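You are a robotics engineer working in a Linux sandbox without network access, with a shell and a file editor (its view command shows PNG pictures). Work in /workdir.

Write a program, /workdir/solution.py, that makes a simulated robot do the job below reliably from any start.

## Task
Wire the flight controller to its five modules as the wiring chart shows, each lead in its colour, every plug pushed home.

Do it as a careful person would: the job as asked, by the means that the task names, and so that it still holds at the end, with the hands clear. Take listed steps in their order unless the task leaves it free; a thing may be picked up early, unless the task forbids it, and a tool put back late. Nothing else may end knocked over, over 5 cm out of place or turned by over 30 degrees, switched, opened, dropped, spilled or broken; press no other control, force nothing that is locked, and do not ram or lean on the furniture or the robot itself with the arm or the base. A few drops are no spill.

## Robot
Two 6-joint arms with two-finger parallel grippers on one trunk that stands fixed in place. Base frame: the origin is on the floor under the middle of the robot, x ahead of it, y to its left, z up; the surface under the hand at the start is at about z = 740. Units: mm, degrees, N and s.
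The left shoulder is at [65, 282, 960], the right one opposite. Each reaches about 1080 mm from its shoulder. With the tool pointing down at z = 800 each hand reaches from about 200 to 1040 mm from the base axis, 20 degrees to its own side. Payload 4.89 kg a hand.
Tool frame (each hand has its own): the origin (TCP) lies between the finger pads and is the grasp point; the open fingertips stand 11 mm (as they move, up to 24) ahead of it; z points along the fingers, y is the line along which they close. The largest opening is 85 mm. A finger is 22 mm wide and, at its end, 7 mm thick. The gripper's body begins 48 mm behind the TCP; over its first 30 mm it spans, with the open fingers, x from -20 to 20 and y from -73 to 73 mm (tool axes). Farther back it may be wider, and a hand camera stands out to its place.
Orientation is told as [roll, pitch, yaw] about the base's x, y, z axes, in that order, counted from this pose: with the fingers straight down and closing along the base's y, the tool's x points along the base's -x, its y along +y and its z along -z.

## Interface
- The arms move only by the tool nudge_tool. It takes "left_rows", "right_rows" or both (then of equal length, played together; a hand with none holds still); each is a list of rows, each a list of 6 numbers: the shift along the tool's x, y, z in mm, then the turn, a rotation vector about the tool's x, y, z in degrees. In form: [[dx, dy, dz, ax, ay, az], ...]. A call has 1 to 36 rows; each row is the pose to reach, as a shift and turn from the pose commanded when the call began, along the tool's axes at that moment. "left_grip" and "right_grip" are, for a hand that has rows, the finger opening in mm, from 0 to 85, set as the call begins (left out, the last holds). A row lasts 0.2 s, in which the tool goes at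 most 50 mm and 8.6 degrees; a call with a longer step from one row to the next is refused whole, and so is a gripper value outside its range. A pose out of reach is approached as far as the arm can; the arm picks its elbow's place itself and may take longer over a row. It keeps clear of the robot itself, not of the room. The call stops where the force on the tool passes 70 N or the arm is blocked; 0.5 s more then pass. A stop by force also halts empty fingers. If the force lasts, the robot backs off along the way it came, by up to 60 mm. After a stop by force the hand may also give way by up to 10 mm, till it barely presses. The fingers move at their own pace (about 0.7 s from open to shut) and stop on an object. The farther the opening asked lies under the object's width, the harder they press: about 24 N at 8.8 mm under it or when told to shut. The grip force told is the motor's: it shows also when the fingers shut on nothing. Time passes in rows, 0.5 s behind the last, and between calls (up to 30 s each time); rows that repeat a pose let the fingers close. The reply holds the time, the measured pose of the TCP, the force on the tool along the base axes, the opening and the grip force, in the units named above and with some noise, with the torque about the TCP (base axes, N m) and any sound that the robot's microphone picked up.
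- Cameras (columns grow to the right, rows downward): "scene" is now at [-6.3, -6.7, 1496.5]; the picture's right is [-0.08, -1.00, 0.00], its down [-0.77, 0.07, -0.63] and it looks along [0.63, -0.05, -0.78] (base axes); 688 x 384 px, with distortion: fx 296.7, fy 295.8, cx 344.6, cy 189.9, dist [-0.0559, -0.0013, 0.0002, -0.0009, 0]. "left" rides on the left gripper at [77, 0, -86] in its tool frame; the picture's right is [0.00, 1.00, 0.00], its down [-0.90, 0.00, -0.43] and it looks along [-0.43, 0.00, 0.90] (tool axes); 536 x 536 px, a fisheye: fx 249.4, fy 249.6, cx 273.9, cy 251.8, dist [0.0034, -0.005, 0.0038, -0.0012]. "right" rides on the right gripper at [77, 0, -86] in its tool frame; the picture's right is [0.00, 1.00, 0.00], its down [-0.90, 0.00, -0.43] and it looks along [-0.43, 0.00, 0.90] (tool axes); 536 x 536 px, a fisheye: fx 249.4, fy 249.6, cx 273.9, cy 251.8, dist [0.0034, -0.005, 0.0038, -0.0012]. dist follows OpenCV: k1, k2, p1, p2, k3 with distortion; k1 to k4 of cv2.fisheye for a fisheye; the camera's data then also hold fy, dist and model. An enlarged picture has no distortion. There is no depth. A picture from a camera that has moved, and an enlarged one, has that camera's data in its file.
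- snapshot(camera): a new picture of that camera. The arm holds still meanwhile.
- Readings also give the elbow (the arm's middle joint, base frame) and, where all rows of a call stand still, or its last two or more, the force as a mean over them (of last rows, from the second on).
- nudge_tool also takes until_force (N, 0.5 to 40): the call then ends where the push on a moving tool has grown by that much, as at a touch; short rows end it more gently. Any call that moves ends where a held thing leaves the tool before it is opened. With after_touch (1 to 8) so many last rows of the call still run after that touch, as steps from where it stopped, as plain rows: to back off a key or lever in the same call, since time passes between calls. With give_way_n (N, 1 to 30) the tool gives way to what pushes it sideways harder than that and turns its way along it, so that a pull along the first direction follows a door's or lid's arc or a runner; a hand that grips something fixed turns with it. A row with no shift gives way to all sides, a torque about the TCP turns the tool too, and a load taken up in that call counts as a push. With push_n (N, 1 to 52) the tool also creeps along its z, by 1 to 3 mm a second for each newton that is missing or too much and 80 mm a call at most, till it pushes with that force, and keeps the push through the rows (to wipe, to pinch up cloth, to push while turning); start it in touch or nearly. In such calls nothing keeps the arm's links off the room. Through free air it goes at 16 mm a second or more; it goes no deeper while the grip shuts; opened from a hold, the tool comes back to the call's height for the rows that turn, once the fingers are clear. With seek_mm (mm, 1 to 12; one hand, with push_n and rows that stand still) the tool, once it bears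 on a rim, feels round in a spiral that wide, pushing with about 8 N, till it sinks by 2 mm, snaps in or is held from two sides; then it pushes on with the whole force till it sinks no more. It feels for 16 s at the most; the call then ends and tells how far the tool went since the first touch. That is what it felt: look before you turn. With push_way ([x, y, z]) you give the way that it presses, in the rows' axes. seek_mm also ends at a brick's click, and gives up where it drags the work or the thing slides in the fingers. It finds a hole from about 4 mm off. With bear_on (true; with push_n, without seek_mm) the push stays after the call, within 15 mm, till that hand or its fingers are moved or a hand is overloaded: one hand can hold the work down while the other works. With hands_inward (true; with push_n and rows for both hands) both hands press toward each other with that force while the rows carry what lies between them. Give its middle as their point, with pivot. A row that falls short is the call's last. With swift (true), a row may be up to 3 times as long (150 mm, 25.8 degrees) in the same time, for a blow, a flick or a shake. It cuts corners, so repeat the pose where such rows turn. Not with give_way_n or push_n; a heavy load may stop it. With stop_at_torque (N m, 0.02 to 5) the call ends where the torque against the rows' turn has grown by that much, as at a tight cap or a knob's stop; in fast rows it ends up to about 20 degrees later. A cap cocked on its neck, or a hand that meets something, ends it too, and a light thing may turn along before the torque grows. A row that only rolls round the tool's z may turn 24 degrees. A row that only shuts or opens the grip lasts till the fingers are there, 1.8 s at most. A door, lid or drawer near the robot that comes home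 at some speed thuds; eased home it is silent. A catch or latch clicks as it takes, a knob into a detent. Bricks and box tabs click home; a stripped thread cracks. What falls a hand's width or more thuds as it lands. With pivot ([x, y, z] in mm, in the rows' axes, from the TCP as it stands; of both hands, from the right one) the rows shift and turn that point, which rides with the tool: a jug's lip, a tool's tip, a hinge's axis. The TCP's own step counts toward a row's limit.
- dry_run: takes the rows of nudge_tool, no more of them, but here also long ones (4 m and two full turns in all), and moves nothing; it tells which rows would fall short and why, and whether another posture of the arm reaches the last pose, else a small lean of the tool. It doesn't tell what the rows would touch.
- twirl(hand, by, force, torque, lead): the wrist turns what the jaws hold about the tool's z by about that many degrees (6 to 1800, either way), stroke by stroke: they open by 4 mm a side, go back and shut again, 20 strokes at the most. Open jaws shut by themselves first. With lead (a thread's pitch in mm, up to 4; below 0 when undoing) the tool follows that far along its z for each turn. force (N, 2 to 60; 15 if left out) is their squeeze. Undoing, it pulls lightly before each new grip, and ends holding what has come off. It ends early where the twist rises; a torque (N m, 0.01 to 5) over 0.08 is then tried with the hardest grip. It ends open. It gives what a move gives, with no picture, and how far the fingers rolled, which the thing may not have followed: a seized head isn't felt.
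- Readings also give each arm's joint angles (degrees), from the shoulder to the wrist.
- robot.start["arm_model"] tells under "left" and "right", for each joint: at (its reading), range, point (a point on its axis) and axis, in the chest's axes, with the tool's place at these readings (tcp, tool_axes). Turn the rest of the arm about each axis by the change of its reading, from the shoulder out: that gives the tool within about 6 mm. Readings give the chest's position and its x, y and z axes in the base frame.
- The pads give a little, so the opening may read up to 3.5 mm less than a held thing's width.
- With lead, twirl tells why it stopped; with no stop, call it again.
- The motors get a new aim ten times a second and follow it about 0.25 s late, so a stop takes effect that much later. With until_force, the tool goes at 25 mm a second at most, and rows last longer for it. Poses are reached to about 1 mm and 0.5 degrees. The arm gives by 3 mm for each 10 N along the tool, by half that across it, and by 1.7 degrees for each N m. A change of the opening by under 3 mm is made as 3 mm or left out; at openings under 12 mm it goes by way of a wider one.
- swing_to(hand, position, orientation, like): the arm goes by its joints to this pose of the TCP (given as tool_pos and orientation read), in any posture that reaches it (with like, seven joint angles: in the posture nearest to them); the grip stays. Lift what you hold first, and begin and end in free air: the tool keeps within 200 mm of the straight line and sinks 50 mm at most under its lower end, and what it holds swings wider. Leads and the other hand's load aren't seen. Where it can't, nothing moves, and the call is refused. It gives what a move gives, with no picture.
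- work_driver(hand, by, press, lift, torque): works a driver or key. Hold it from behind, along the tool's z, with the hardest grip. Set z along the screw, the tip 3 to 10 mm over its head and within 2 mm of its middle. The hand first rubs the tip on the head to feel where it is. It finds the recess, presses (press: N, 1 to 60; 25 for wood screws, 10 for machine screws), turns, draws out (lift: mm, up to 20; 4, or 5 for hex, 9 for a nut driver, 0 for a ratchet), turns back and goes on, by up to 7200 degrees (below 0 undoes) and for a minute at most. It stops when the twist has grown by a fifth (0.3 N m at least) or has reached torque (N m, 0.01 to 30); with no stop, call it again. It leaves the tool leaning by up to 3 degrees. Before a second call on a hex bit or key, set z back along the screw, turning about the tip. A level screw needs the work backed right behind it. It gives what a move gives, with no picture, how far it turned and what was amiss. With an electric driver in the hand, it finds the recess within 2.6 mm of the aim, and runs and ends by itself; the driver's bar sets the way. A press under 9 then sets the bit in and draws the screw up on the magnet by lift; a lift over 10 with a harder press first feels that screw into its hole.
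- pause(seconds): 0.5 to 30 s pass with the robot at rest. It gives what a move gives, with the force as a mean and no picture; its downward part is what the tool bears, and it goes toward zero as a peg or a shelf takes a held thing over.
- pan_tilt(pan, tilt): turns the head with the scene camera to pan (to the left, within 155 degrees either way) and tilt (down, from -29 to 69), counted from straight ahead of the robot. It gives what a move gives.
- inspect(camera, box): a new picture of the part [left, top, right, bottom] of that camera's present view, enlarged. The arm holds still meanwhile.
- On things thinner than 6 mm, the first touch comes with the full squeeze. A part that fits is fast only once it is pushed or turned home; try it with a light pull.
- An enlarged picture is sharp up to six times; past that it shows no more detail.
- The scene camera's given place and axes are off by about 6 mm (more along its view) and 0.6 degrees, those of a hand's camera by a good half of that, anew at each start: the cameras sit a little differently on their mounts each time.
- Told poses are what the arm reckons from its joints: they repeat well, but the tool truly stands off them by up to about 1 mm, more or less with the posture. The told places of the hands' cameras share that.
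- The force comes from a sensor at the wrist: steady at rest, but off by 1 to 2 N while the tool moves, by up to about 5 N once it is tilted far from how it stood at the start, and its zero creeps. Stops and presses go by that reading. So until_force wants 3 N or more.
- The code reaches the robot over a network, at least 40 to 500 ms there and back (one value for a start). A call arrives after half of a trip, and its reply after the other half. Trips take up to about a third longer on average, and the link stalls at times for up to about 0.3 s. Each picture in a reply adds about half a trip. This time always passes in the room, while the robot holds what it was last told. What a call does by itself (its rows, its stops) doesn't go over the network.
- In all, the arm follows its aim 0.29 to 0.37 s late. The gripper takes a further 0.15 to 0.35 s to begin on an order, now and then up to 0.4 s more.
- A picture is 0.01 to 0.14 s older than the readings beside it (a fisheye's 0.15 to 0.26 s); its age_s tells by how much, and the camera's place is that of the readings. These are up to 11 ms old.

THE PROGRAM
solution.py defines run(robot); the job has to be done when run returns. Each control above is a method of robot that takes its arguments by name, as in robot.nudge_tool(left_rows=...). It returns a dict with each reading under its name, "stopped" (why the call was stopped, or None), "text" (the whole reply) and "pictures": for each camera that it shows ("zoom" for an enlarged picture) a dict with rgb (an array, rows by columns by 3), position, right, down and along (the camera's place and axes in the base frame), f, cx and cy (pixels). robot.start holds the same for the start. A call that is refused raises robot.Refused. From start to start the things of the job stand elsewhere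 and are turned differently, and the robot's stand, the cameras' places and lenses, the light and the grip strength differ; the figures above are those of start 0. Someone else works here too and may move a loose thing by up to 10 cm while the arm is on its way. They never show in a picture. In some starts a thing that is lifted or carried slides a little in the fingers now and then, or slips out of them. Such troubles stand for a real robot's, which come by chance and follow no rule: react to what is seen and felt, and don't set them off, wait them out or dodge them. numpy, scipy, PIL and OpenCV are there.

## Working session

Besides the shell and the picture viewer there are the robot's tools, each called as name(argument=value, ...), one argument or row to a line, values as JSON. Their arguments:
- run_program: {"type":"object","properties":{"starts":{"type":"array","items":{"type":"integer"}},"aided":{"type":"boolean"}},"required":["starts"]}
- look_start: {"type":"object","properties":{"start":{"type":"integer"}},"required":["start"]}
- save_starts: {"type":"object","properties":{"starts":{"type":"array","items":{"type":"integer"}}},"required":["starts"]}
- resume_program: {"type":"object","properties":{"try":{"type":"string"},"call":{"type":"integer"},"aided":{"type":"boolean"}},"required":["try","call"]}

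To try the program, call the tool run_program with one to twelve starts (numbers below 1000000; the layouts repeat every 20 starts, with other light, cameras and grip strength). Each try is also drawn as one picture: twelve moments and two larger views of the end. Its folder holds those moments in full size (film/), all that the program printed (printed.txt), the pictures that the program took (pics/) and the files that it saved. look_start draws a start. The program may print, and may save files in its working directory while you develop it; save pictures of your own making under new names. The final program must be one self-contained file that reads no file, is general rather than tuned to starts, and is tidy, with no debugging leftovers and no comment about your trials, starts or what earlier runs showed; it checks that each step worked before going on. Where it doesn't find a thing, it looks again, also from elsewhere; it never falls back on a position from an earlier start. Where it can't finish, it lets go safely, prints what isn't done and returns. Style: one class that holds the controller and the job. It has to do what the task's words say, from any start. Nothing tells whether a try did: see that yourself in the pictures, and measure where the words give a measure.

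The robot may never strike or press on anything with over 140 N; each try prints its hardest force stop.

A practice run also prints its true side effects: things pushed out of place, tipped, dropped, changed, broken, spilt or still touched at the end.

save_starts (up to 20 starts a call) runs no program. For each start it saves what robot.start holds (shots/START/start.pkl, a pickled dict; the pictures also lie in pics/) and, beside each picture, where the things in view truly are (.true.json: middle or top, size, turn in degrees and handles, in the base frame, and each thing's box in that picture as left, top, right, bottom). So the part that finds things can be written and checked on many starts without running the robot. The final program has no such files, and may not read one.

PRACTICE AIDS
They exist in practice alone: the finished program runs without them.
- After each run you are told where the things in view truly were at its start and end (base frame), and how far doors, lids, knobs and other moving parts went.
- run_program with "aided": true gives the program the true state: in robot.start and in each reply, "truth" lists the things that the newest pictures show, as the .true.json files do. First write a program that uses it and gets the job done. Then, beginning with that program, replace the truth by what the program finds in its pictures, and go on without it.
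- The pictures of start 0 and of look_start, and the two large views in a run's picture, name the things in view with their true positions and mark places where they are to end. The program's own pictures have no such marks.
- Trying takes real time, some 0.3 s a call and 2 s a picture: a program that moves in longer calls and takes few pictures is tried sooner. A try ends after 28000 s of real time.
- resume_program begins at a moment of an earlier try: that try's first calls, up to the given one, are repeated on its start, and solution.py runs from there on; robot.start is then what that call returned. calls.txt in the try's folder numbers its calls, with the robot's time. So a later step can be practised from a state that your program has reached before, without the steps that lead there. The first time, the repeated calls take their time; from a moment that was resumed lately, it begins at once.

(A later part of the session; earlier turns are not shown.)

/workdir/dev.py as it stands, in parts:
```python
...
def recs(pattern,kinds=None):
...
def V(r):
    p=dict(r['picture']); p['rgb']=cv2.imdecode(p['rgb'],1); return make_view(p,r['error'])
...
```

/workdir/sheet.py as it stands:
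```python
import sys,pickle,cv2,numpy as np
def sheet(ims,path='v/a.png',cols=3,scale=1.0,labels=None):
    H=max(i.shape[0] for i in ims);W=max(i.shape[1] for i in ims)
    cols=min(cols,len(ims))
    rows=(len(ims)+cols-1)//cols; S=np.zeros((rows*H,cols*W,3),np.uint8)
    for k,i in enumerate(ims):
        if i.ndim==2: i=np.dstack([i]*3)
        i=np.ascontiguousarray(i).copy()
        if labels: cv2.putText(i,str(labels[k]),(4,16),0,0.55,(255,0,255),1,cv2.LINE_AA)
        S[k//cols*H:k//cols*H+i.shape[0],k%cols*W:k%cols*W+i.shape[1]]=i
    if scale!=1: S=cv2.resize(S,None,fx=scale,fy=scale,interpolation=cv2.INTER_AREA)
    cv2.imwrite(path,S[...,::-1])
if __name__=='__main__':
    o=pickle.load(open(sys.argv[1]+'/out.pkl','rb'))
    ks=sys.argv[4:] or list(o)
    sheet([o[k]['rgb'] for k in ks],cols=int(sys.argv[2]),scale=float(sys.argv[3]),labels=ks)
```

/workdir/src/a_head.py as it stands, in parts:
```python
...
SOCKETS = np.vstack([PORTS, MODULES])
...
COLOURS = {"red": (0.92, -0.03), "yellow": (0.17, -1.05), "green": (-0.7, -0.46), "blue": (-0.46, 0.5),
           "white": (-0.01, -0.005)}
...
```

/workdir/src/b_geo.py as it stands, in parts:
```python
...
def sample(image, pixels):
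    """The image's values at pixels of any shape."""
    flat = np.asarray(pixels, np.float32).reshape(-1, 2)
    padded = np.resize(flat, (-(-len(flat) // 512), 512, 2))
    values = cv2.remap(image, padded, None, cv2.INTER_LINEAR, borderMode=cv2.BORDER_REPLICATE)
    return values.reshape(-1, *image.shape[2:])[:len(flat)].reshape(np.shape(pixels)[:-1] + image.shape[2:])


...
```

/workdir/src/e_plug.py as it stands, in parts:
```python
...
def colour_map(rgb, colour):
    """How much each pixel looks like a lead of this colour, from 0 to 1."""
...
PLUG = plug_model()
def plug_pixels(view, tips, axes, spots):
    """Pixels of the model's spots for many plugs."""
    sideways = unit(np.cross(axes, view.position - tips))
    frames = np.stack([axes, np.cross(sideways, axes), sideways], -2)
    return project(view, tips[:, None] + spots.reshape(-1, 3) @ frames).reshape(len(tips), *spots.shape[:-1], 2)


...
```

```bash
cd /workdir && sed -n 458,488p runs/022_start185/log.txt | cut -c1-200; echo; sed -n 331,358p runs/022_start186/log.txt | cut -c1-200; echo; sed -n 364,389p runs/022_start188/log.txt | cut -c1-220; cat fits.py sock.py tr.py dev.py
```

```text
STEP 414 green [] [0, 1, 2, 3, 4, 5, 6, 7, 8, 9]
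 875.6 park<step l 17 [ 450.3  450.  1059.6] [-0.2 -0.2 -0.2] F [-0.1 -0.5  0.5] gap 22.0 
   look seated scene red ('col 1.00 out 0.26', 'off', array([ 0.4,  0.4, -0.1]), 'turn 1.1')
   off_home 0 0.29
STEP 416 green [] [0, 1, 2, 3, 4, 5, 6, 7, 8, 9]
   look seated scene red None
   off_home 7 None
 881.9 show<check_plug r 20 [732.   49.7 983.1] [  0.2 -19.9  -0.3] F [ 0.2  1.3 -0.6] gap 60.0 
   look seated right red ('col 0.51 out 0.18', 'off', array([-1.2, -0.1,  1.3]), 'turn 2.1')
   off_home 7 2.0
 886.0 show<check_plug r 14 [752.4  13.7 983.4] [  0.  -20.1  60.1] F [0.  1.5 0.5] gap 60.0 
   look seated right red None
   off_home 7 None
 892.5 park<check_plug r 24 [ 449.3 -449.5 1059.9] [0.2 0.1 0.3] F [-0.3  0.3 -0.4] gap 60.0 
 897.4 reach_for<check_plug l 21 [742.1 104.3 949.6] [  0.1 -35.  -60.3] F [-0.6 -0.4  2. ] gap 22.0 
 900.4 reach_for<check_plug l 11 [755.3  82.6 849.4] [  0.1 -35.  -60.3] F [-1.1 -0.5  1.9] gap 22.0 
 903.3 take_seated<reach_for l 11 [768.5  58.  807.8] [  0.1 -34.9 -60.3] F [-0.7  0.3  2.5] gap 22.0 
 905.0 take_seated<reach_for l 3 [768.5  57.4 808.9] [  0.1 -35.1 -60.2] F [-0.5 -2.6  3.7] gap 14.0 
 906.5 push_home<check_plug l 4 [769.2  57.9 808.5] [  0.3 -35.6 -60.5] F [-2.8 -2.5 18.1] gap 13.6 
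 907.6 push_home<check_plug l 2 [769.4  58.  808.4] [  0.4 -35.8 -60.6] F [-3.9 -2.8 24.1] gap 13.6 
 909.1 push_home<check_plug l 4 [769.4  57.6 808.5] [  0.1 -35.4 -60.4] F [-1.6 -3.5 11.8] gap 13.6 
 910.6 holds_fast<check_plug l 4 [768.8  57.9 810.9] [  0.  -35.  -60.2] F [-1.6 -2.5  1.9] gap 13.6 
 911.7 holds_fast<check_plug l 2 [768.7  57.8 811.1] [  0.1 -35.  -60.3] F [-1.9 -1.2  5.6] gap 13.6 
 914.6 pull_out<check_plug l 11 [769.1  58.2 838.4] [  0.1 -34.9 -60.3] F [-0.6  0.   0.6] gap 14.0 ['heard: pop']
   look held left red ('col 0.95 out 0.15', 'off', array([-1.5,  3.5, -9.1]), 'turn 7.9')
!!! RuntimeError('a plug was loose')
STEP 437 red ['left'] [0, 1, 2, 3, 4, 5, 6, 8, 9]
 919.1 bring<come_to l 12 [746.8  94.4 976.4] [  0.  -42.5 -59.9] F [-0.2 -0.9  0.4] gap 13.2 ['heard: pop, pop']
 922.6 bring<come_to l 14 [767.1  59.9 839.8] [ -0.1 -42.4 -59.9] F [-0.4  0.   2. ] gap 13.2 
   look held left red None
!!! RuntimeError('the plug does not show in the fingers')

STEP 293 green [] [0, 1, 2, 3, 4, 5, 6, 7, 8, 9]
 679.1 park<step l 20 [ 449.1  449.8 1059.5] [0. 0. 0.] F [-0.9 -0.3  0.3] gap 21.7 
   look seated scene red ('col 1.00 out 0.25', 'off', array([0.5, 0. , 0.1]), 'turn 1.4')
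   off_home 0 0.53
STEP 295 green [] [0, 1, 2, 3, 4, 5, 6, 7, 8, 9]
   look seated scene red None
   off_home 7 None
 684.5 show<check_plug r 17 [631.5   0.7 983. ] [ -0.1 -20.    0. ] F [-0.4 -0.4  0.3] gap 60.8 
   look seated right red None
   off_home 7 None
 689.0 show<check_plug r 14 [652.9 -35.2 983.5] [ -0.2 -20.   60. ] F [-0.4  0.4  0.3] gap 60.8 
   look seated right red None
   off_home 7 None
 694.6 park<check_plug r 20 [ 449.8 -450.5 1059.6] [-0.2  0.  -0.1] F [-0.1  0.4  0.4] gap 60.8 
 699.3 reach_for<check_plug r 20 [642.  -54.1 948.1] [  0.  -35.   59.8] F [-0.4 -0.5  0.5] gap 21.7 
 702.3 reach_for<check_plug r 11 [655.  -32.6 848.5] [  0.  -35.   59.8] F [-1.1 -0.1  0.8] gap 21.7 
 705.4 take_seated<reach_for r 12 [668.   -7.3 807.3] [  0.  -35.   59.8] F [ 0.2 -2.3  2.5] gap 22.0 
 707.3 take_seated<reach_for r 3 [668.8  -8.7 810. ] [ -0.3 -35.1  60.1] F [-1.5 -5.1  6. ] gap 12.9 
 708.8 push_home<check_plug r 4 [668.4  -9.1 810. ] [ -0.3 -35.9  60.3] F [-5.5 -4.2 24.5] gap 12.9 
 709.9 push_home<check_plug r 2 [668.4  -8.8 809.8] [ -0.3 -36.2  60.3] F [-6.4 -5.8 30.5] gap 12.9 
 711.5 push_home<check_plug r 4 [668.5  -8.7 809.9] [ -0.2 -35.5  60.1] F [-2.9 -3.7 13. ] gap 12.9 
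 713.0 holds_fast<check_plug r 4 [668.2  -8.6 813.6] [  0.  -35.1  60. ] F [-1.8 -2.5  3.5] gap 12.9 
 714.1 holds_fast<check_plug r 2 [668.   -8.5 813.9] [ -0.1 -35.2  60.1] F [-2.1 -3.2  7.8] gap 12.9 
 717.0 pull_out<check_plug r 11 [668.4  -7.5 839.7] [  0.  -35.1  60. ] F [-0.5  0.4 -0.4] gap 12.9 ['heard: pop']
   look held right red ('col 0.50 out 0.20', 'off', array([-0.7, -2.4, -4.8]), 'turn 9.3')
!!! RuntimeError('a plug was loose')
STEP 316 red ['right'] [0, 1, 2, 3, 4, 5, 6, 8, 9]
 720.8 bring<come_to r 12 [645.7 -48.4 971.5] [  0.1 -44.3  60. ] F [-0.9  0.4 -0.4] gap 12.9 ['heard: pop, pop, pop']

STEP 320 yellow [] [0, 1, 2, 3, 4, 5, 6, 7, 8, 9]
 748.0 park<step r 26 [ 450.7 -450.7 1060.4] [ 0.2  0.2 -0.2] F [-0.5 -0.3 -1.4] gap 22.1 
   look seated scene red ('col 1.00 out 0.25', 'off', array([ 0.4,  0.8, -0.2]), 'turn 1.7')
   off_home 0 0.33
STEP 322 yellow [] [0, 1, 2, 3, 4, 5, 6, 7, 8, 9]
   look seated scene red None
   off_home 7 None
 754.2 show<check_plug r 21 [682.3  99.6 982.4] [  0.  -19.9   0. ] F [-1.3 -0.5 -2.3] gap 60.1 
   look seated right red None
   off_home 7 None
 758.5 show<check_plug r 14 [702.6  63.7 983.1] [ -0.1 -19.9  59.9] F [-1.5  0.1 -0.9] gap 60.1 
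   look seated right red ('col 0.72 out 0.17', 'off', array([1.3, 0.5, 0.7]), 'turn 2.6')
   off_home 7 1.61
 764.8 park<check_plug r 25 [ 450.7 -450.4 1059.6] [ 0.2 -0.1  0.1] F [-0.8  0.2 -1.2] gap 60.1 
 770.5 reach_for<check_plug r 25 [692.1  45.  948.9] [ -0.2 -34.9  60.4] F [-2.1  0.3 -0.8] gap 22.1 
 773.4 reach_for<check_plug r 11 [704.9  66.5 848.8] [ -0.2 -34.9  60.4] F [-1.6 -0.1 -0.3] gap 22.1 
 776.5 take_seated<reach_for r 12 [718.2  90.9 807.6] [ -0.1 -34.9  60.4] F [-3.6 -1.5  1.6] gap 22.1 
 778.2 take_seated<reach_for r 3 [717.9  91.8 810.8] [  0.4 -35.3  59.8] F [-5.4  2.1  6.5] gap 14.5 
 779.7 push_home<check_plug r 4 [718.3  91.8 810.5] [ -0.1 -35.9  60.3] F [-6.2 -0.2 21.8] gap 14.5 
 780.8 push_home<check_plug r 2 [718.3  91.6 810.3] [ -0.1 -36.1  60.3] F [-7.2 -0.5 25.1] gap 14.5 
 782.2 push_home<check_plug r 4 [718.4  91.8 810.5] [  0.1 -35.8  60.2] F [-4.9  1.  15.5] gap 14.5 
 784.3 holds_fast<check_plug r 6 [718.   91.7 816.5] [  0.6 -35.2  59.9] F [-4.3 -0.3  2.6] gap 13.5 ['stopped in row 6 (right hand): the held thing left the tool;']
!!! RuntimeError('a move was stopped: stopped in row 6 (right hand): the held thing left the tool; the commanded pose is now the measured one')
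STEP 339 red ['right'] [0, 1, 2, 3, 4, 5, 6, 8, 9]
 787.8 bring<come_to r 13 [698.3  57.9 968. ] [  0.  -35.2  60. ] F [-1.6  0.1 -1. ] gap 5.3 ['heard: pop, pop']
!!! RuntimeError('a plug slipped out of the fingers')
exec(open('dev.py').read())
# python3 fits.py run i,j,k|a:b [size] [cols] -> looks with fit (green) and guess (red)
R=recs(sys.argv[1]); idx=range(*map(int,sys.argv[2].split(':'))) if ':' in sys.argv[2] else map(int,sys.argv[2].split(','))
size=int(sys.argv[3]) if len(sys.argv)>3 else 300
ims=[];L=[]
for i in idx:
    r=R[i]
    if 'fit' not in r: continue
    v=V(r); im=v.rgb.copy()
    g=project(v,[r['guess'].tip,r['guess'].tip+46*r['guess'].axis]).astype(np.int32); cv2.polylines(im,[g],False,(255,0,0),1)
    if r['fit']:
        for l in plug_pixels(v,r['fit'].tip[None],r['fit'].axis[None],PLUG.lines)[0]: cv2.polylines(im,[(l*16).astype(np.int32)],False,(0,255,0),1,cv2.LINE_AA,4)
    ims.append(cv2.resize(im,(size,size),interpolation=cv2.INTER_AREA)); L.append('%d %s '%(i,r['kind'][:5])+('%.2f %.2f'%(r['fit'].colour,r['fit'].outline) if r['fit'] else 'None'))
sheet(ims,cols=int(sys.argv[4]) if len(sys.argv)>4 else 1500//size,labels=L)
exec(open('dev.py').read())
# python3 sock.py run:socket,... [scale] -> hover + seated pictures at a socket
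ims=[];L=[]
for a in sys.argv[1].split(','):
    d,k=a.split(':')
    for r in recs(d,['held','seated']):
        dist=np.linalg.norm((r['guess'].tip-r['origin']-SOCKETS)[:,:2],axis=1)
        if dist.min()<20 and dist.argmin()==int(k) and r['guess'].tip[2]<820:
            v=V(r); im=v.rgb.copy()
            if r['camera']=='scene':
                c=project(v,r['guess'].tip+[0,0,23]).astype(int); im=im[max(c[1]-70,0):c[1]+70,max(c[0]-70,0):c[0]+70]
            ims.append(cv2.resize(im,(400,400),interpolation=cv2.INTER_AREA)); L.append(r['id']+r['kind'])
sheet(ims,cols=int(sys.argv[3]) if len(sys.argv)>3 else 3,labels=L,scale=float(sys.argv[2]) if len(sys.argv)>2 else 1)
exec(open('dev.py').read())
R=[r for p in sys.argv[1].split(',') for r in recs(p,sys.argv[2].split(','))]
if len(sys.argv)>3: R=eval('R['+sys.argv[3]+']') if ':' in sys.argv[3] else [R[int(i)] for i in sys.argv[3].split(',')]
sheet([V(r).rgb for r in R],cols=2 if R[0]['camera']=='scene' else 3,labels=[r['id']+' t%d '%r['t']+r.get('what',r['kind'])[:40] for r in R],scale=float(sys.argv[4]) if len(sys.argv)>4 else 1)
import glob,pickle,json,sys,time
exec(compile(''.join(open(f).read() for f in sorted(glob.glob('src/[a-w]_*.py'))),'all.py','exec'))
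from sheet import sheet
def load(r): return pickle.load(open(glob.glob('runs/'+r)[0]+'/out.pkl','rb'))
np.set_printoptions(precision=2,suppress=True,linewidth=160)
def recs(pattern,kinds=None):
    out=[]
    for d in sorted(glob.glob('runs/'+pattern)):
        try: f=open(d+'/rec.pkl','rb')
        except FileNotFoundError: continue
        i=0
        while True:
            try: r=pickle.load(f)
            except EOFError: break
            r['id']=d.split('/')[1].replace('start','')+':%d'%i; i+=1
            if kinds is None or r['kind'] in kinds: out.append(r)
    return out
def V(r):
    p=dict(r['picture']); p['rgb']=cv2.imdecode(p['rgb'],1); return make_view(p,r['error'])
_G={}
def gains(run):
    from PIL import Image
    if run in _G: return _G[run]
    d=glob.glob('runs/'+run.replace('_','_start'))[0]; R=recs(d[5:])
    err={r['camera']:r['error'] for r in R}; S=R[0]['origin']+SOCKETS@turn_z(R[0]['yaw']).T; G={}
    for k,f in enumerate(sorted(glob.glob(d+'/pics/*zoom.json'))[:8]):
        cam='scene' if k<2 else 'left' if k<5 else 'right'
        p=json.load(open(f)); p['rgb']=np.array(Image.open(f[:-4]+'png'))[...,:3]; p['position']=np.array(p['position'])
        v=make_view(p,err[cam]); a=np.linspace(0,2*np.pi,24,endpoint=False); sp=np.c_[np.cos(a),np.sin(a),0*a]
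        rim=np.median(sample(v.rgb.astype(np.float32),project(v,S[:,None]+5.6*sp)).reshape(-1,3),0)
        G[cam]=rim.max()/rim
    _G[run]=G; return G
def VB(r):
    v=V(r)
    if int(r['id'][:3])<=18: v.rgb=np.clip(v.rgb*gains(r['id'].split(':')[0])[r['camera']],0,255).astype(np.uint8)
    return v
def states(run):
    out=[]; f=open(glob.glob('runs/'+run)[0]+'/states.pkl','rb')
    while True:
        try: out.append(pickle.load(f))
        except EOFError: return out
def mock(run,i=0):
    w=Wiring.__new__(Wiring); w.__dict__.update(states(run)[i][1]); return w
```

```bash
cd /workdir && python3 sock.py 022_start185:7,022_start186:7,022_start188:7 0.7 6 && python3 -c "
from PIL import Image; print(Image.open('v/a.png').size)"
```

```text
(1680, 1960)
```

View /workdir/v/a.png

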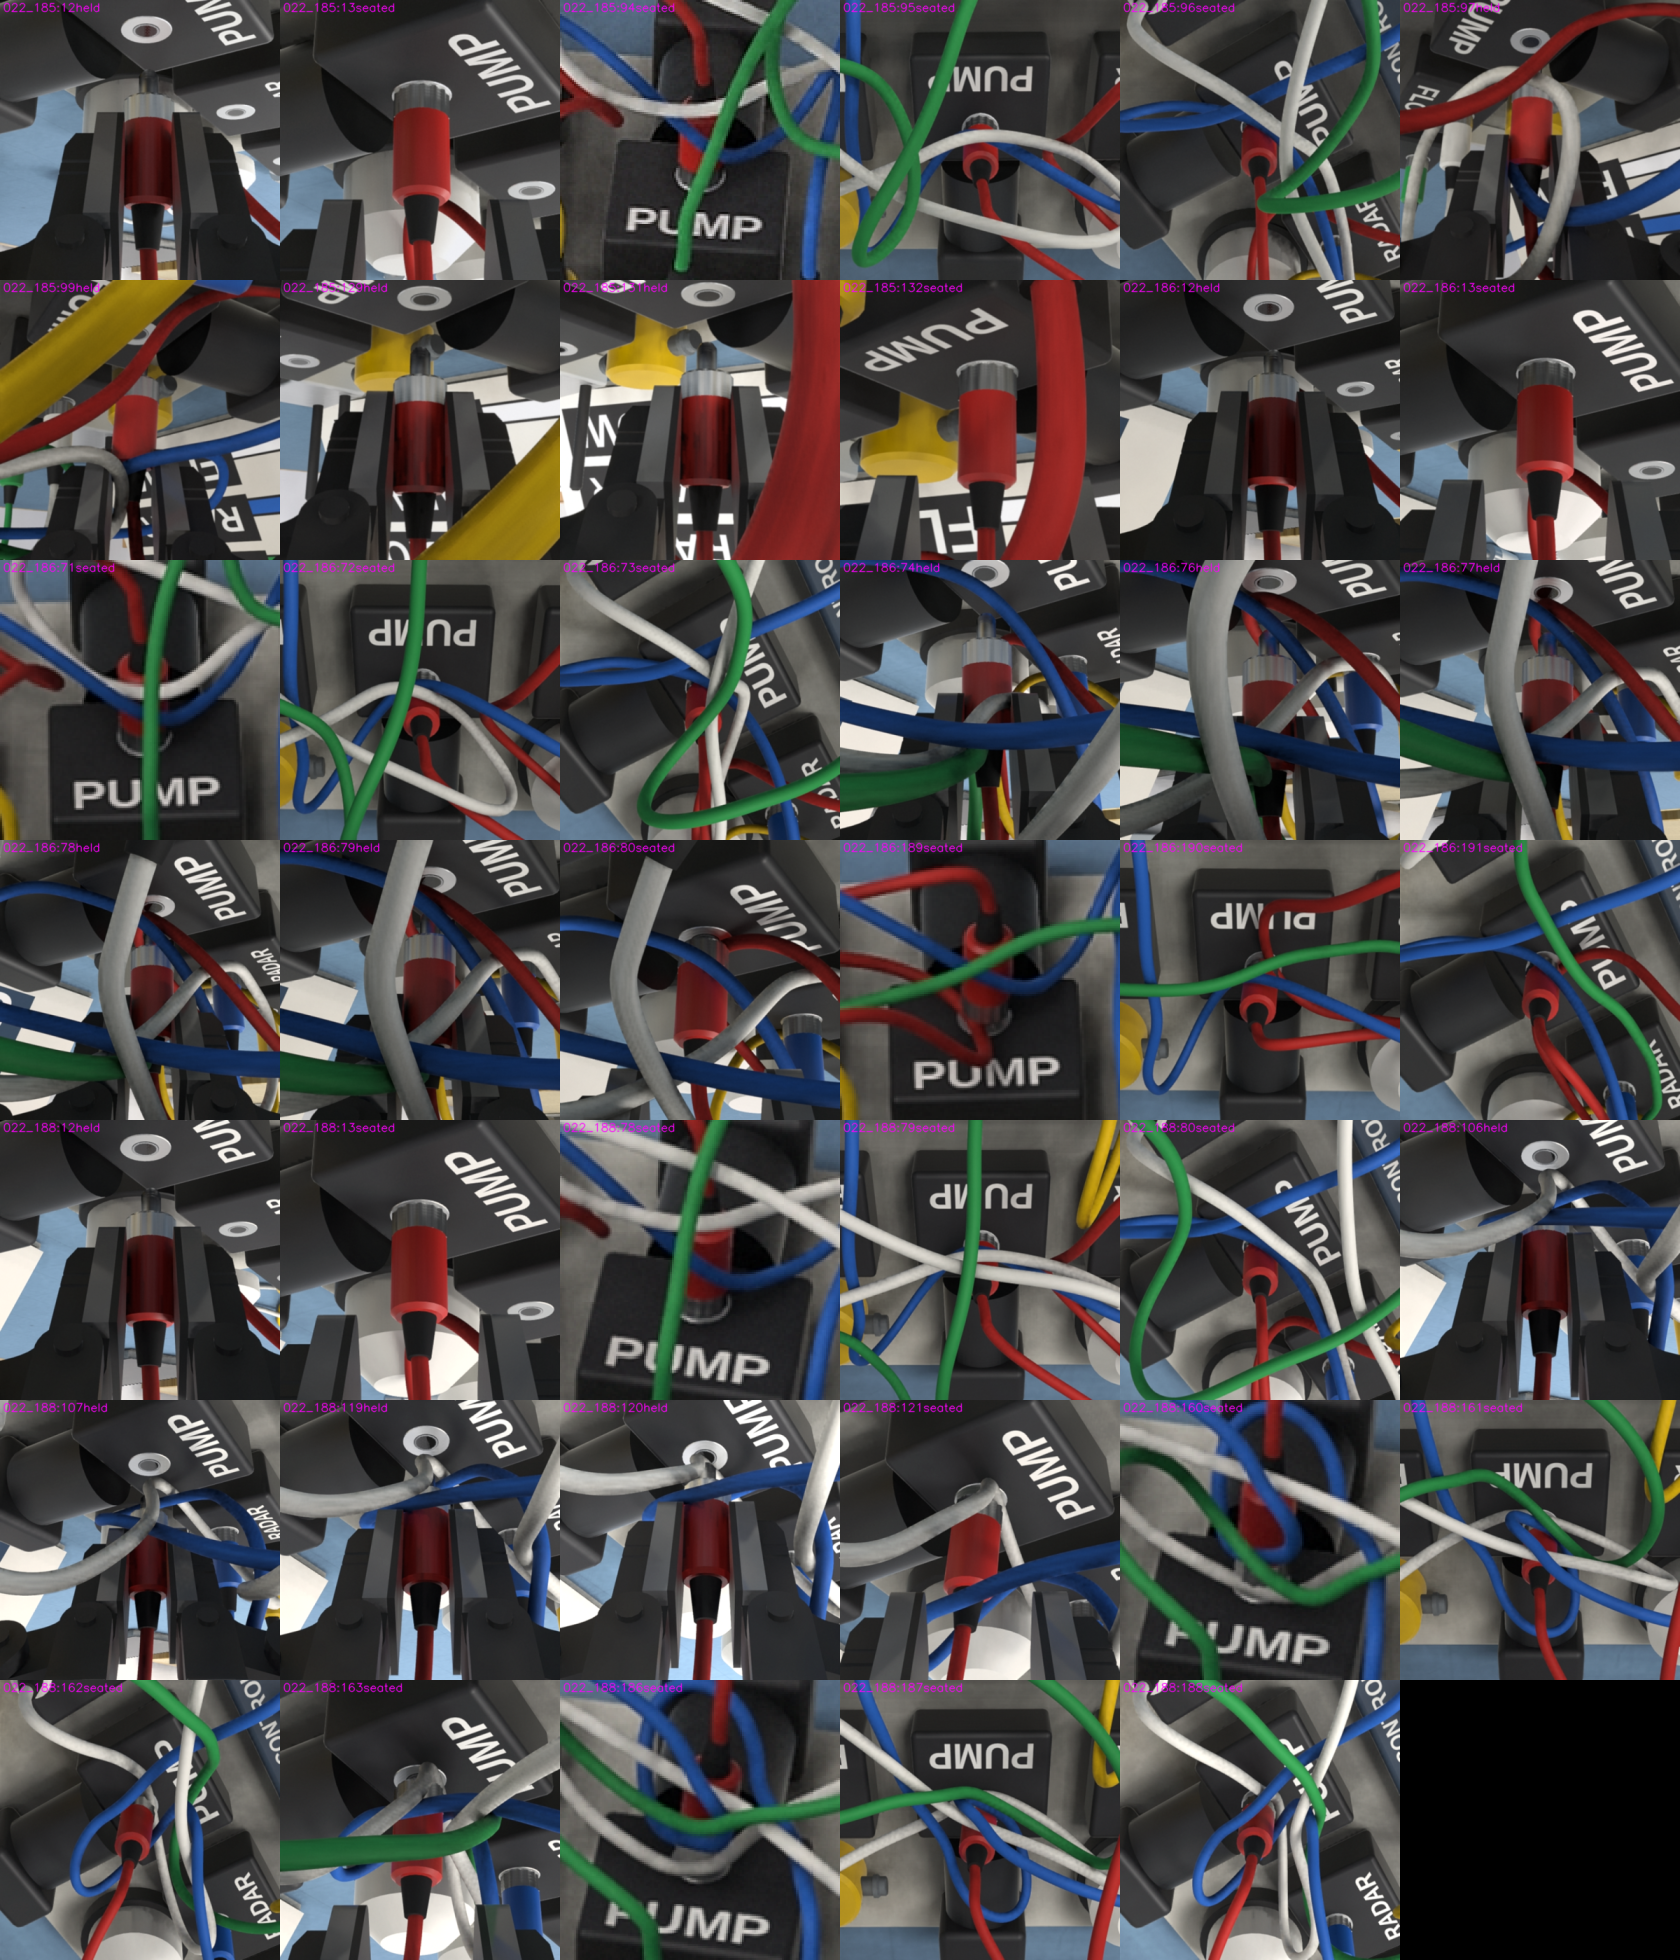

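```bash
cd /workdir && cat t37.py; ls runs/022_start185; ls runs | wc -l; ls runs/022_start185/pics | wc -l; head -c 1500 runs/022_start185/printed.txt; nproc
```

```text
exec(open('dev.py').read())
for d in sorted(glob.glob('runs/'+sys.argv[1])):
    R=recs(d[5:],['seated']); last={}
    for r in R:
        if r['camera']!='scene': continue
        k=int(np.linalg.norm((r['guess'].tip-r['origin']-SOCKETS)[:,:2],axis=1).argmin()); last[k]=r
    s=''
    for k in sorted(last):
        r=last[k]; p=r['fit']
        s+=' %d:'%k+('%4.1f/%3.1f%s'%((p.tip-r['guess'].tip)[2],np.degrees(np.arccos(p.axis[2])),'?' if p.colour<0.6 else ' ') if p else '   --    ')
    print(d[5:8],d[-3:],s)
calls.txt
film
film.png
log.txt
pics
printed.txt
rec.pkl
solution.py
states.pkl
112
724
yellow lead in work: a plug slipped out of the fingers
green lead in work: the plug does not go in
green lead in work: the plug does not go in
red lead in work: a plug was loose
red lead in work: the plug does not show in the fingers
red lead in work: a plug sits too askew in the fingers
red lead in work: a plug sits too askew in the fingers
red lead in work: something is in the way of the fingers
red lead in work: a plug sits too askew in the fingers
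red lead in work: a plug sits too askew in the fingers
red lead in work: the plug has turned in the fingers
blue lead in work: a plug has left its socket
blue lead in work: a plug was loose
blue lead in work: a plug slipped out of the fingers
red lead in work: a plug has left its socket
white lead in work: a plug has left its socket
white lead in work: a plug sits too askew in the fingers
white lead in work: a plug has left its socket
green lead in work: a plug has left its socket
blue lead in work: the plug did not go right home
blue lead in work: the plug does not show in the fingers
green lead in work: a plug has left its socket
Not wired: red
2457
2
```

```bash
cd /workdir && cat > t38.py <<'E'
exec(open('dev.py').read())
# all seated looks: release (hand near), scene, far (hand)
for d in sorted(glob.glob('runs/'+sys.argv[1])):
    R=recs(d[5:],['seated']); s=''
    for r in R:
        k=int(np.linalg.norm((r['guess'].tip-r['origin']-SOCKETS)[:,:2],axis=1).argmin())
        dist=np.linalg.norm(r['picture']['position']-r['guess'].tip)
        kind='S' if r['camera']=='scene' else 'F' if dist>230 else 'r'
        p=r['fit']
        if p:
            h=(p.tip-r['guess'].tip)[2]; lean=np.degrees(np.arccos(p.axis[2]))
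            if h+lean/3>1.1 or p.colour<0.6: s+=' [%s %s%d h%.1f l%.1f c%.2f o%.2f]'%(r['id'].split(':')[1],kind,k,h,lean,p.colour,p.outline)
        else: s+=' [%s %s%d -]'%(r['id'].split(':')[1],kind,k)
    print(d[5:8],d[-3:],len(R),s[:900])
E
python3 t38.py '022*'; python3 t38.py '021*'; python3 t38.py '019*'
```

```text
022 180 23  [43 r8 h-0.4 l0.2 c0.51 o0.26] [45 r4 h-0.3 l0.3 c0.59 o0.30] [81 S7 h0.7 l0.8 c0.43 o0.21] [82 F7 -] [83 F7 -] [84 S6 h-1.4 l2.6 c0.57 o0.24]
022 181 25  [39 r8 h-0.8 l0.2 c0.57 o0.28] [41 r4 h-0.4 l0.1 c0.58 o0.30] [71 S7 -] [72 F7 -] [73 F7 -] [74 r7 -] [76 S6 h0.3 l1.5 c0.54 o0.22]
022 182 22  [39 r8 h-0.6 l0.2 c0.58 o0.26] [71 S7 h-0.4 l1.2 c0.52 o0.14] [72 F7 -]
022 183 21  [39 r8 h-0.4 l0.2 c0.52 o0.24] [41 r4 h-0.1 l0.9 c0.59 o0.29] [73 S6 h0.1 l2.0 c0.44 o0.23]
022 184 22  [39 r8 h-0.8 l0.4 c0.56 o0.26] [41 r4 h-0.6 l0.8 c0.59 o0.28] [71 S7 h0.0 l1.8 c0.49 o0.16] [72 F7 -] [73 F7 -]
022 185 81  [39 r8 h-0.3 l0.3 c0.59 o0.25] [94 S7 -] [95 F7 h1.3 l2.1 c0.51 o0.18] [96 F7 -] [134 S6 -] [135 F6 -] [136 F6 -] [145 S0 h0.0 l1.1 c0.40 o0.15] [146 F0 h0.1 l3.0 c0.33 o0.15] [147 F0 -] [148 S3 h0.5 l2.3 c0.88 o0.22] [149 F3 -] [150 F3 -] [173 S0 -] [174 F0 -] [175 F0 -] [177 S8 h-8.4 l0.8 c0.34 o0.17] [178 F8 -] [179 F8 -] [193 S4 -] [194 F4 -] [195 F4 -] [223 r8 h0.3 l0.6 c0.50 o0.21] [230 S9 h1.2 l0.5 c1.00 o0.29] [231 F9 h3.0 l1.3 c1.00 o0.24] [232 F9 h2.2 l1.6 c1.00 o0.22] [236 S2 -] [237 F2 -] [238 F2 -] [262 S3 h0.8 l1.0 c0.55 o0.21] [263 F3 h2.9 l1.9 c0.56 o0.18] [264 F3 h1.9 l2.5 c0.53 o0.14] [265 r3 h1.1 l0.3 c0.51 o0.14] [282 S4 h-0.2 l0.9 c0.37 o0.31] [283 F4 h0.8 l2.1 c0.55 o0.22] [285 S2 -] [286 F2 -] [287 F2 -] [300 S4 h-0.3 l0.8 c0.54 o0.29] [301 F4 h0.4 l0.2 c0.48 o0.22] [302 F4 h0.7 l0.3 c0.46 o0.19]
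022 186 52  [39 r8 h-0.5 l0.1 c0.50 o0.26] [71 S7 -] [72 F7 -] [73 F7 -] [80 r7 -] [81 S0 h0.1 l1.5 c0.54 o0.20] [82 F0 h-0.9 l2.5 c0.59 o0.19] [83 F0 h-1.6 l2.9 c0.57 o0.20] [84 S6 h-0.3 l1.4 c0.44 o0.19] [89 F4 -] [90 F4 -] [109 r8 h-0.4 l0.3 c0.52 o0.25] [111 S6 h-0.1 l1.3 c0.60 o0.23] [116 S9 -] [117 F9 -] [118 F9 -] [189 S7 h3.7 l2.7 c0.41 o0.17] [190 F7 -] [191 F7 h0.4 l2.5 c0.64 o0.16] [206 S8 h0.0 l0.8 c0.48 o0.26]
022 188 77  [39 r8 h-0.1 l0.3 c0.57 o0.26] [41 r4 h-0.3 l1.1 c0.57 o0.30] [78 S7 -] [79 F7 -] [80 F7 h0.7 l2.6 c0.72 o0.17] [121 r7 -] [123 r0 h3.3 l2.3 c1.00 o0.29] [128 r0 h0.3 l3.5 c1.00 o0.24] [134 S6 h0.1 l1.3 c0.56 o0.22] [138 S4 h-0.4 l0.9 c0.51 o0.24] [141 S2 -] [142 F2 -] [143 F2 -] [152 S6 h0.0 l1.2 c0.56 o0.22] [160 S7 -] [161 F7 -] [162 F7 h4.5 l4.9 c1.00 o0.23] [163 r7 -] [164 S6 h0.1 l1.3 c0.53 o0.21] [168 S4 h1.4 l3.1 c0.84 o0.29] [169 F4 h2.6 l3.1 c0.90 o0.29] [170 F4 h3.0 l2.9 c0.91 o0.27] [171 r4 h0.8 l1.2 c0.58 o0.28] [176 r4 h-0.4 l0.7 c0.59 o0.25] [177 S6 h0.1 l1.4 c0.53 o0.22] [186 S7 -] [187 F7 h6.3 l3.0 c0.39 o0.14] [188 F7 h2.7 l3.8 c0.60 o0.20] [190 S6 h0.0 l1.4 c0.48 o0.22] [192 S3 h1.2 l1.3 c1.00 o0.23] [193 F3 h2.0 l2.1 c1.00 o0.24] [194 F3 h1.6 l2.4 c1.00 o0.23] [195 r3 h0.8 l1.2 c1.00 o0.27]
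022 190 23  [11 r0 h0.6 l1.6 c1.00 o0.22] [44 r8 h-0.5 l0.3 c0.58 o0.27] [46 r4 h-0.1 l1.4 c0.60 o0.24] [83 S7 -] [84 F7 -] [85 F7 h-1.2 l2.4 c0.44 o0.16]
022 192 26  [39 r8 h-0.6 l0.4 c0.59 o0.24] [41 r4 h-0.3 l0.5 c0.57 o0.28] [77 S0 h0.3 l1.2 c0.58 o0.20] [78 F0 h0.2 l0.8 c0.58 o0.15] [79 F0 h-1.9 l2.5 c0.47 o0.18] [80 S7 -] [81 F7 -] [82 F7 -] [83 r7 -]
022 194 23  [53 r8 h-0.9 l0.4 c0.57 o0.27] [71 S7 -] [72 F7 -] [74 S6 h-1.2 l2.6 c0.46 o0.22]
022 195 23  [39 r8 h-0.6 l0.1 c0.56 o0.27] [41 r4 h-0.4 l1.0 c0.59 o0.26] [71 S7 -] [72 F7 -] [74 S6 h0.1 l1.3 c0.50 o0.21]
021 161 32  [53 r4 h-0.3 l0.3 c0.56 o0.26] [55 r8 h-0.5 l0.3 c0.50 o0.28] [84 S7 h0.1 l1.0 c0.60 o0.22] [90 S1 -] [91 F1 -] [92 F1 -] [113 S7 h0.1 l1.0 c0.58 o0.21]
021 162 29  [37 S3 -] [38 F3 -] [39 F3 -] [88 r8 h-0.5 l0.1 c0.52 o0.26] [110 r8 h-0.3 l0.5 c0.50 o0.27]
021 163 32  [27 S7 -] [28 F7 -] [29 F7 -] [59 S3 -] [60 F3 -] [61 F3 -] [101 r4 h-0.2 l0.1 c0.57 o0.29] [103 r8 h-0.2 l0.2 c0.52 o0.27] [144 S6 h0.4 l1.3 c0.45 o0.21]
021 165 56  [39 r8 h-0.2 l0.1 c0.50 o0.26] [59 S1 -] [60 F1 -] [61 F1 -] [120 r6 h-1.0 l1.0 c0.47 o0.15] [124 S7 h0.2 l1.5 c0.38 o0.15] [130 S9 -] [131 F9 -] [132 F9 -] [153 S7 -] [154 F7 -] [161 S3 -] [162 F3 -] [163 F3 -] [184 S7 -] [185 F7 -] [188 S4 h0.6 l1.6 c0.77 o0.34]
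021 167 51  [13 r7 -] [14 S7 -] [15 F7 -] [16 F7 -] [63 r4 h-0.5 l0.5 c0.59 o0.31] [101 S7 -] [102 F7 -] [103 F7 h1.1 l0.8 c0.53 o0.17] [104 S6 h0.5 l0.7 c0.57 o0.23] [106 S3 -] [107 F3 -] [108 F3 -] [135 S0 h0.6 l2.4 c1.00 o0.22] [136 S7 -] [137 F7 -] [138 F7 -] [190 S8 h-1.2 l2.1 c0.56 o0.26] [191 F8 h-0.3 l0.3 c0.48 o0.23] [192 F8 h1.0 l0.5 c0.51 o0.31]
021 168 25  [41 r3 h3.6 l0.7 c1.00 o0.23] [65 r8 h-0.5 l0.3 c0.50 o0.23] [129 S7 -] [130 F7 -] [131 F7 -] [132 r7 -]
021 170 40  [93 r4 h-0.2 l0.6 c0.57 o0.24] [106 r9 -] [109 S0 h0.6 l2.1 c1.00 o0.25] [110 S7 h-0.6 l1.0 c0.59 o0.17] [117 S8 h-8.6 l0.4 c0.33 o0.18] [118 F8 -] [119 F8 -] [144 S9 -] [145 F9 -] [146 F9 -] [210 S7 -] [211 F7 -]
021 171 27  [46 r8 h-0.8 l0.6 c0.57 o0.24] [48 r4 h-0.6 l0.5 c0.58 o0.26] [67 r1 -] [70 S1 -] [71 F1 -] [72 F1 -]
021 172 27  [45 r8 h-0.6 l0.3 c0.51 o0.27] [47 r4 h3.5 l0.8 c0.60 o0.30] [105 S7 -] [106 F7 -] [107 F7 -] [126 r7 -]
021 174 33  [55 r8 h0.2 l0.3 c0.50 o0.28] [67 r9 -] [70 S9 -] [71 F9 -] [72 F9 -] [74 S9 -] [75 F9 -] [76 F9 -] [135 S7 h0.1 l2.1 c0.34 o0.18] [136 F7 -] [137 F7 h-1.1 l2.0 c0.47 o0.20] [139 S6 h2.2 l1.5 c0.62 o0.14] [146 S5 h0.5 l2.9 c1.00 o0.31]
019 120 22  [62 r8 h-0.5 l0.4 c0.50 o0.26] [78 r4 h-0.3 l0.8 c0.58 o0.28] [80 r8 h-0.3 l0.4 c0.50 o0.27]
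019 121 26  [52 r8 h-0.3 l0.6 c0.51 o0.25] [70 r8 h-0.8 l0.3 c0.50 o0.26] [120 S7 h-0.7 l2.9 c0.52 o0.20] [123 S4 h-0.2 l0.3 c0.42 o0.31] [124 S8 h-0.1 l1.4 c0.46 o0.27] [129 F7 -] [130 F7 -] [132 F8 h-0.3 l0.8 c0.38 o0.17] [133 F8 h-0.6 l0.7 c0.32 o0.18]
019 122 21 
019 123 38  [67 r5 h2.6 l2.9 c0.91 o0.25] [128 r8 h-0.7 l0.5 c0.52 o0.24] [129 S0 h1.5 l1.0 c1.00 o0.21] [130 S7 h3.6 l0.9 c0.55 o0.15] [139 F7 h4.5 l0.7 c0.81 o0.18] [143 S0 h1.9 l1.2 c0.80 o0.15] [150 S4 h-0.4 l1.5 c0.40 o0.26] [152 S7 -] [153 F4 h-0.3 l0.6 c0.36 o0.15] [155 F7 -] [156 F7 -]
019 124 28  [56 r4 h-0.5 l0.4 c0.59 o0.27] [58 r8 h-0.4 l0.2 c0.50 o0.27] [98 r9 h3.0 l1.1 c1.00 o0.28] [107 r9 h1.7 l4.4 c1.00 o0.26] [119 r9 h1.4 l2.4 c1.00 o0.25] [123 r9 h2.6 l1.1 c1.00 o0.26] [138 r9 h0.9 l2.9 c1.00 o0.22] [148 S6 h-0.2 l0.9 c0.39 o0.19] [156 F6 -]
019 125 25  [122 S8 h-0.2 l0.5 c0.45 o0.22] [123 S4 h-0.2 l0.9 c0.48 o0.33] [126 S9 h-0.3 l1.3 c0.59 o0.25] [128 F8 h1.4 l1.5 c0.33 o0.17] [129 F8 h0.3 l1.4 c0.33 o0.19]
019 126 21  [50 r8 h-0.5 l0.3 c0.51 o0.28]
019 127 24  [103 S7 h-0.1 l2.6 c0.55 o0.23] [105 S3 h0.0 l1.5 c0.59 o0.20] [110 S9 h0.3 l2.3 c1.00 o0.29] [112 F7 -] [114 F3 h-0.1 l1.9 c0.53 o0.22]
019 128 0 
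019 130 26  [68 r8 h-0.7 l0.6 c0.50 o0.26] [128 S3 h0.0 l1.3 c0.55 o0.22] [130 S8 h-0.5 l1.3 c0.55 o0.25] [135 S5 h-0.2 l1.5 c0.57 o0.21] [136 F3 h-1.5 l2.0 c0.47 o0.20]
019 132 23  [53 r8 h-0.4 l0.2 c0.51 o0.24] [71 r4 h-0.5 l0.4 c0.55 o0.29] [73 r8 h-0.0 l0.2 c0.52 o0.26] [125 S4 h-0.2 l0.6 c0.50 o0.28] [131 F4 h-1.1 l2.4 c0.46 o0.24] [132 F4 h0.0 l2.5 c0.51 o0.24]
019 134 22  [67 r8 h-0.2 l0.4 c0.50 o0.21] [117 S6 h0.3 l1.6 c0.56 o0.15]
```

```bash
cd /workdir && cat > t39.py <<'E'
exec(open('dev.py').read())
def shares(v,colour,plug):
    px=plug_pixels(v,plug.tip[None],plug.axis[None],PLUG.body)[0]
    rgb=cv2.GaussianBlur(v.rgb.astype(np.float32),(0,0),0.8)
    c=sample(rgb,px)
    m={k:colour_map(c,k) for k in COLOURS}
    br=c.mean(-1)/np.percentile(rgb.mean(-1),99)
    m['white']=m['white']*(br>0.45)
    own=m.pop(colour); hid=np.max(list(m.values()),0)
    return own.mean(), np.minimum(hid,1-own).mean(), np.median(br)
for d in sorted(glob.glob('runs/'+sys.argv[1])):
    R=recs(d[5:],['seated']); groups=[]
    for r in R:
        k=int(np.linalg.norm((r['guess'].tip-r['origin']-SOCKETS)[:,:2],axis=1).argmin())
        dist=np.linalg.norm(r['picture']['position']-r['guess'].tip)
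        kind='S' if r['camera']=='scene' else 'F' if dist>230 else 'r'
        if kind=='S': groups.append([k,r['id'],r['colour'],[]])
        if kind!='r': groups[-1][3].append(r)
    for k,i,c,rs in groups:
        if rs[0]['fit'] is None or c=='white' and len(sys.argv)>2 or rs[0]['fit'].colour<0.35:
            print(i,k,c,' | '.join('%s own %.2f hid %.2f br %.2f'%('fit' if r['fit'] else ' - ',*shares(V(r),c,r['guess'])) for r in rs))
E
python3 t39.py '02[12]*'; grep -h -B6 'left its socket' runs/02[12]*/log.txt | grep -c off_home
```

```text
021_161:90 1 yellow  -  own 0.00 hid 0.33 br 0.29 |  -  own 0.00 hid 0.53 br 0.77 |  -  own 0.00 hid 0.53 br 0.62
021_162:37 3 blue  -  own 0.00 hid 0.40 br 0.35 |  -  own 0.00 hid 0.53 br 0.65 |  -  own 0.00 hid 0.53 br 0.75
021_163:27 7 red  -  own 0.00 hid 0.13 br 0.11 |  -  own 0.00 hid 0.53 br 0.90 |  -  own 0.00 hid 0.53 br 0.52
021_163:59 3 blue  -  own 0.00 hid 0.53 br 0.51 |  -  own 0.00 hid 0.53 br 0.63 |  -  own 0.00 hid 0.53 br 0.64
021_165:59 1 yellow  -  own 0.00 hid 0.47 br 0.34 |  -  own 0.00 hid 0.53 br 0.75 |  -  own 0.00 hid 0.53 br 0.69
021_165:130 9 green  -  own 0.00 hid 0.73 br 0.50 |  -  own 0.00 hid 0.53 br 0.65 |  -  own 0.00 hid 0.60 br 0.67
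021_165:153 7 red  -  own 0.25 hid 0.61 br 0.24 |  -  own 0.27 hid 0.65 br 0.24 | fit own 0.86 hid 0.13 br 0.22
021_165:161 3 blue  -  own 0.00 hid 0.81 br 0.35 |  -  own 0.00 hid 0.76 br 0.36 |  -  own 0.00 hid 0.60 br 0.39
021_165:184 7 red  -  own 0.20 hid 0.71 br 0.28 |  -  own 0.67 hid 0.33 br 0.30 | fit own 0.93 hid 0.00 br 0.20
021_167:14 7 red  -  own 0.22 hid 0.07 br 0.12 |  -  own 0.07 hid 0.65 br 0.51 |  -  own 0.00 hid 0.67 br 0.59
021_167:101 7 red  -  own 0.67 hid 0.33 br 0.24 |  -  own 0.40 hid 0.55 br 0.31 | fit own 0.80 hid 0.20 br 0.20
021_167:106 3 blue  -  own 0.26 hid 0.27 br 0.47 |  -  own 0.27 hid 0.40 br 0.43 |  -  own 0.33 hid 0.33 br 0.35
021_167:136 7 red  -  own 0.00 hid 0.20 br 0.17 |  -  own 0.00 hid 0.60 br 0.58 |  -  own 0.00 hid 0.53 br 0.80
021_168:129 7 red  -  own 0.30 hid 0.59 br 0.31 |  -  own 0.00 hid 0.90 br 0.83 |  -  own 0.13 hid 0.80 br 0.23
021_170:117 8 white fit own 0.33 hid 0.00 br 0.33 |  -  own 0.53 hid 0.00 br 0.59 |  -  own 0.53 hid 0.00 br 0.59
021_170:144 9 green  -  own 0.00 hid 0.53 br 0.60 |  -  own 0.00 hid 0.53 br 0.69 |  -  own 0.00 hid 0.53 br 0.59
021_170:210 7 red  -  own 0.41 hid 0.53 br 0.28 |  -  own 0.38 hid 0.53 br 0.29 | fit own 0.88 hid 0.07 br 0.21
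021_171:70 1 yellow  -  own 0.00 hid 0.39 br 0.35 |  -  own 0.00 hid 0.53 br 0.66 |  -  own 0.00 hid 0.53 br 0.64
021_172:105 7 red  -  own 0.16 hid 0.07 br 0.05 |  -  own 0.07 hid 0.60 br 0.48 |  -  own 0.00 hid 0.67 br 0.65
021_174:70 9 green  -  own 0.00 hid 0.67 br 0.53 |  -  own 0.00 hid 0.53 br 0.80 |  -  own 0.00 hid 0.53 br 0.77
021_174:74 9 green  -  own 0.00 hid 0.67 br 0.53 |  -  own 0.00 hid 0.53 br 0.73 |  -  own 0.00 hid 0.53 br 0.84
021_174:135 7 red fit own 0.59 hid 0.29 br 0.27 |  -  own 0.60 hid 0.40 br 0.30 | fit own 0.36 hid 0.53 br 0.78
022_181:71 7 red  -  own 0.13 hid 0.69 br 0.39 |  -  own 0.20 hid 0.74 br 0.44 |  -  own 0.51 hid 0.42 br 0.24
022_185:94 7 red  -  own 0.33 hid 0.60 br 0.32 | fit own 0.43 hid 0.41 br 0.39 |  -  own 0.66 hid 0.19 br 0.24
022_185:134 6 blue  -  own 0.00 hid 0.60 br 0.62 |  -  own 0.00 hid 0.53 br 0.61 |  -  own 0.00 hid 0.57 br 0.54
022_185:173 0 red  -  own 0.00 hid 0.53 br 0.62 |  -  own 0.00 hid 0.80 br 0.67 |  -  own 0.00 hid 0.60 br 0.63
022_185:177 8 white fit own 0.13 hid 0.53 br 0.34 |  -  own 0.53 hid 0.00 br 0.90 |  -  own 0.53 hid 0.00 br 0.58
022_185:193 4 white  -  own 0.00 hid 0.76 br 0.33 |  -  own 0.13 hid 0.67 br 0.31 |  -  own 0.12 hid 0.67 br 0.30
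022_185:236 2 green  -  own 0.00 hid 0.47 br 0.43 |  -  own 0.00 hid 0.53 br 0.74 |  -  own 0.00 hid 0.53 br 0.59
022_185:285 2 green  -  own 0.00 hid 0.47 br 0.44 |  -  own 0.00 hid 0.53 br 0.72 |  -  own 0.00 hid 0.53 br 0.57
022_186:71 7 red  -  own 0.10 hid 0.61 br 0.28 |  -  own 0.13 hid 0.87 br 0.43 |  -  own 0.57 hid 0.33 br 0.20
022_186:116 9 green  -  own 0.00 hid 0.73 br 0.54 |  -  own 0.00 hid 0.87 br 0.85 |  -  own 0.00 hid 0.53 br 0.67
022_188:78 7 red  -  own 0.40 hid 0.47 br 0.20 |  -  own 0.27 hid 0.72 br 0.44 | fit own 0.67 hid 0.20 br 0.21
022_188:141 2 green  -  own 0.00 hid 0.33 br 0.31 |  -  own 0.00 hid 0.53 br 0.58 |  -  own 0.00 hid 0.53 br 0.56
022_188:160 7 red  -  own 0.33 hid 0.33 br 0.24 |  -  own 0.38 hid 0.47 br 0.28 | fit own 0.86 hid 0.00 br 0.21
022_188:186 7 red  -  own 0.14 hid 0.56 br 0.23 | fit own 0.12 hid 0.75 br 0.37 | fit own 0.60 hid 0.33 br 0.31
022_190:83 7 red  -  own 0.08 hid 0.61 br 0.32 |  -  own 0.00 hid 0.87 br 0.36 | fit own 0.50 hid 0.47 br 0.22
022_192:80 7 red  -  own 0.23 hid 0.43 br 0.22 |  -  own 0.14 hid 0.80 br 0.40 |  -  own 0.47 hid 0.47 br 0.39
022_194:71 7 red  -  own 0.31 hid 0.47 br 0.21 |  -  own 0.07 hid 0.92 br 0.71 | fit own 0.77 hid 0.13 br 0.20
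022_195:71 7 red  -  own 0.40 hid 0.47 br 0.19 |  -  own 0.20 hid 0.73 br 0.39 | fit own 0.75 hid 0.20 br 0.19
24
```

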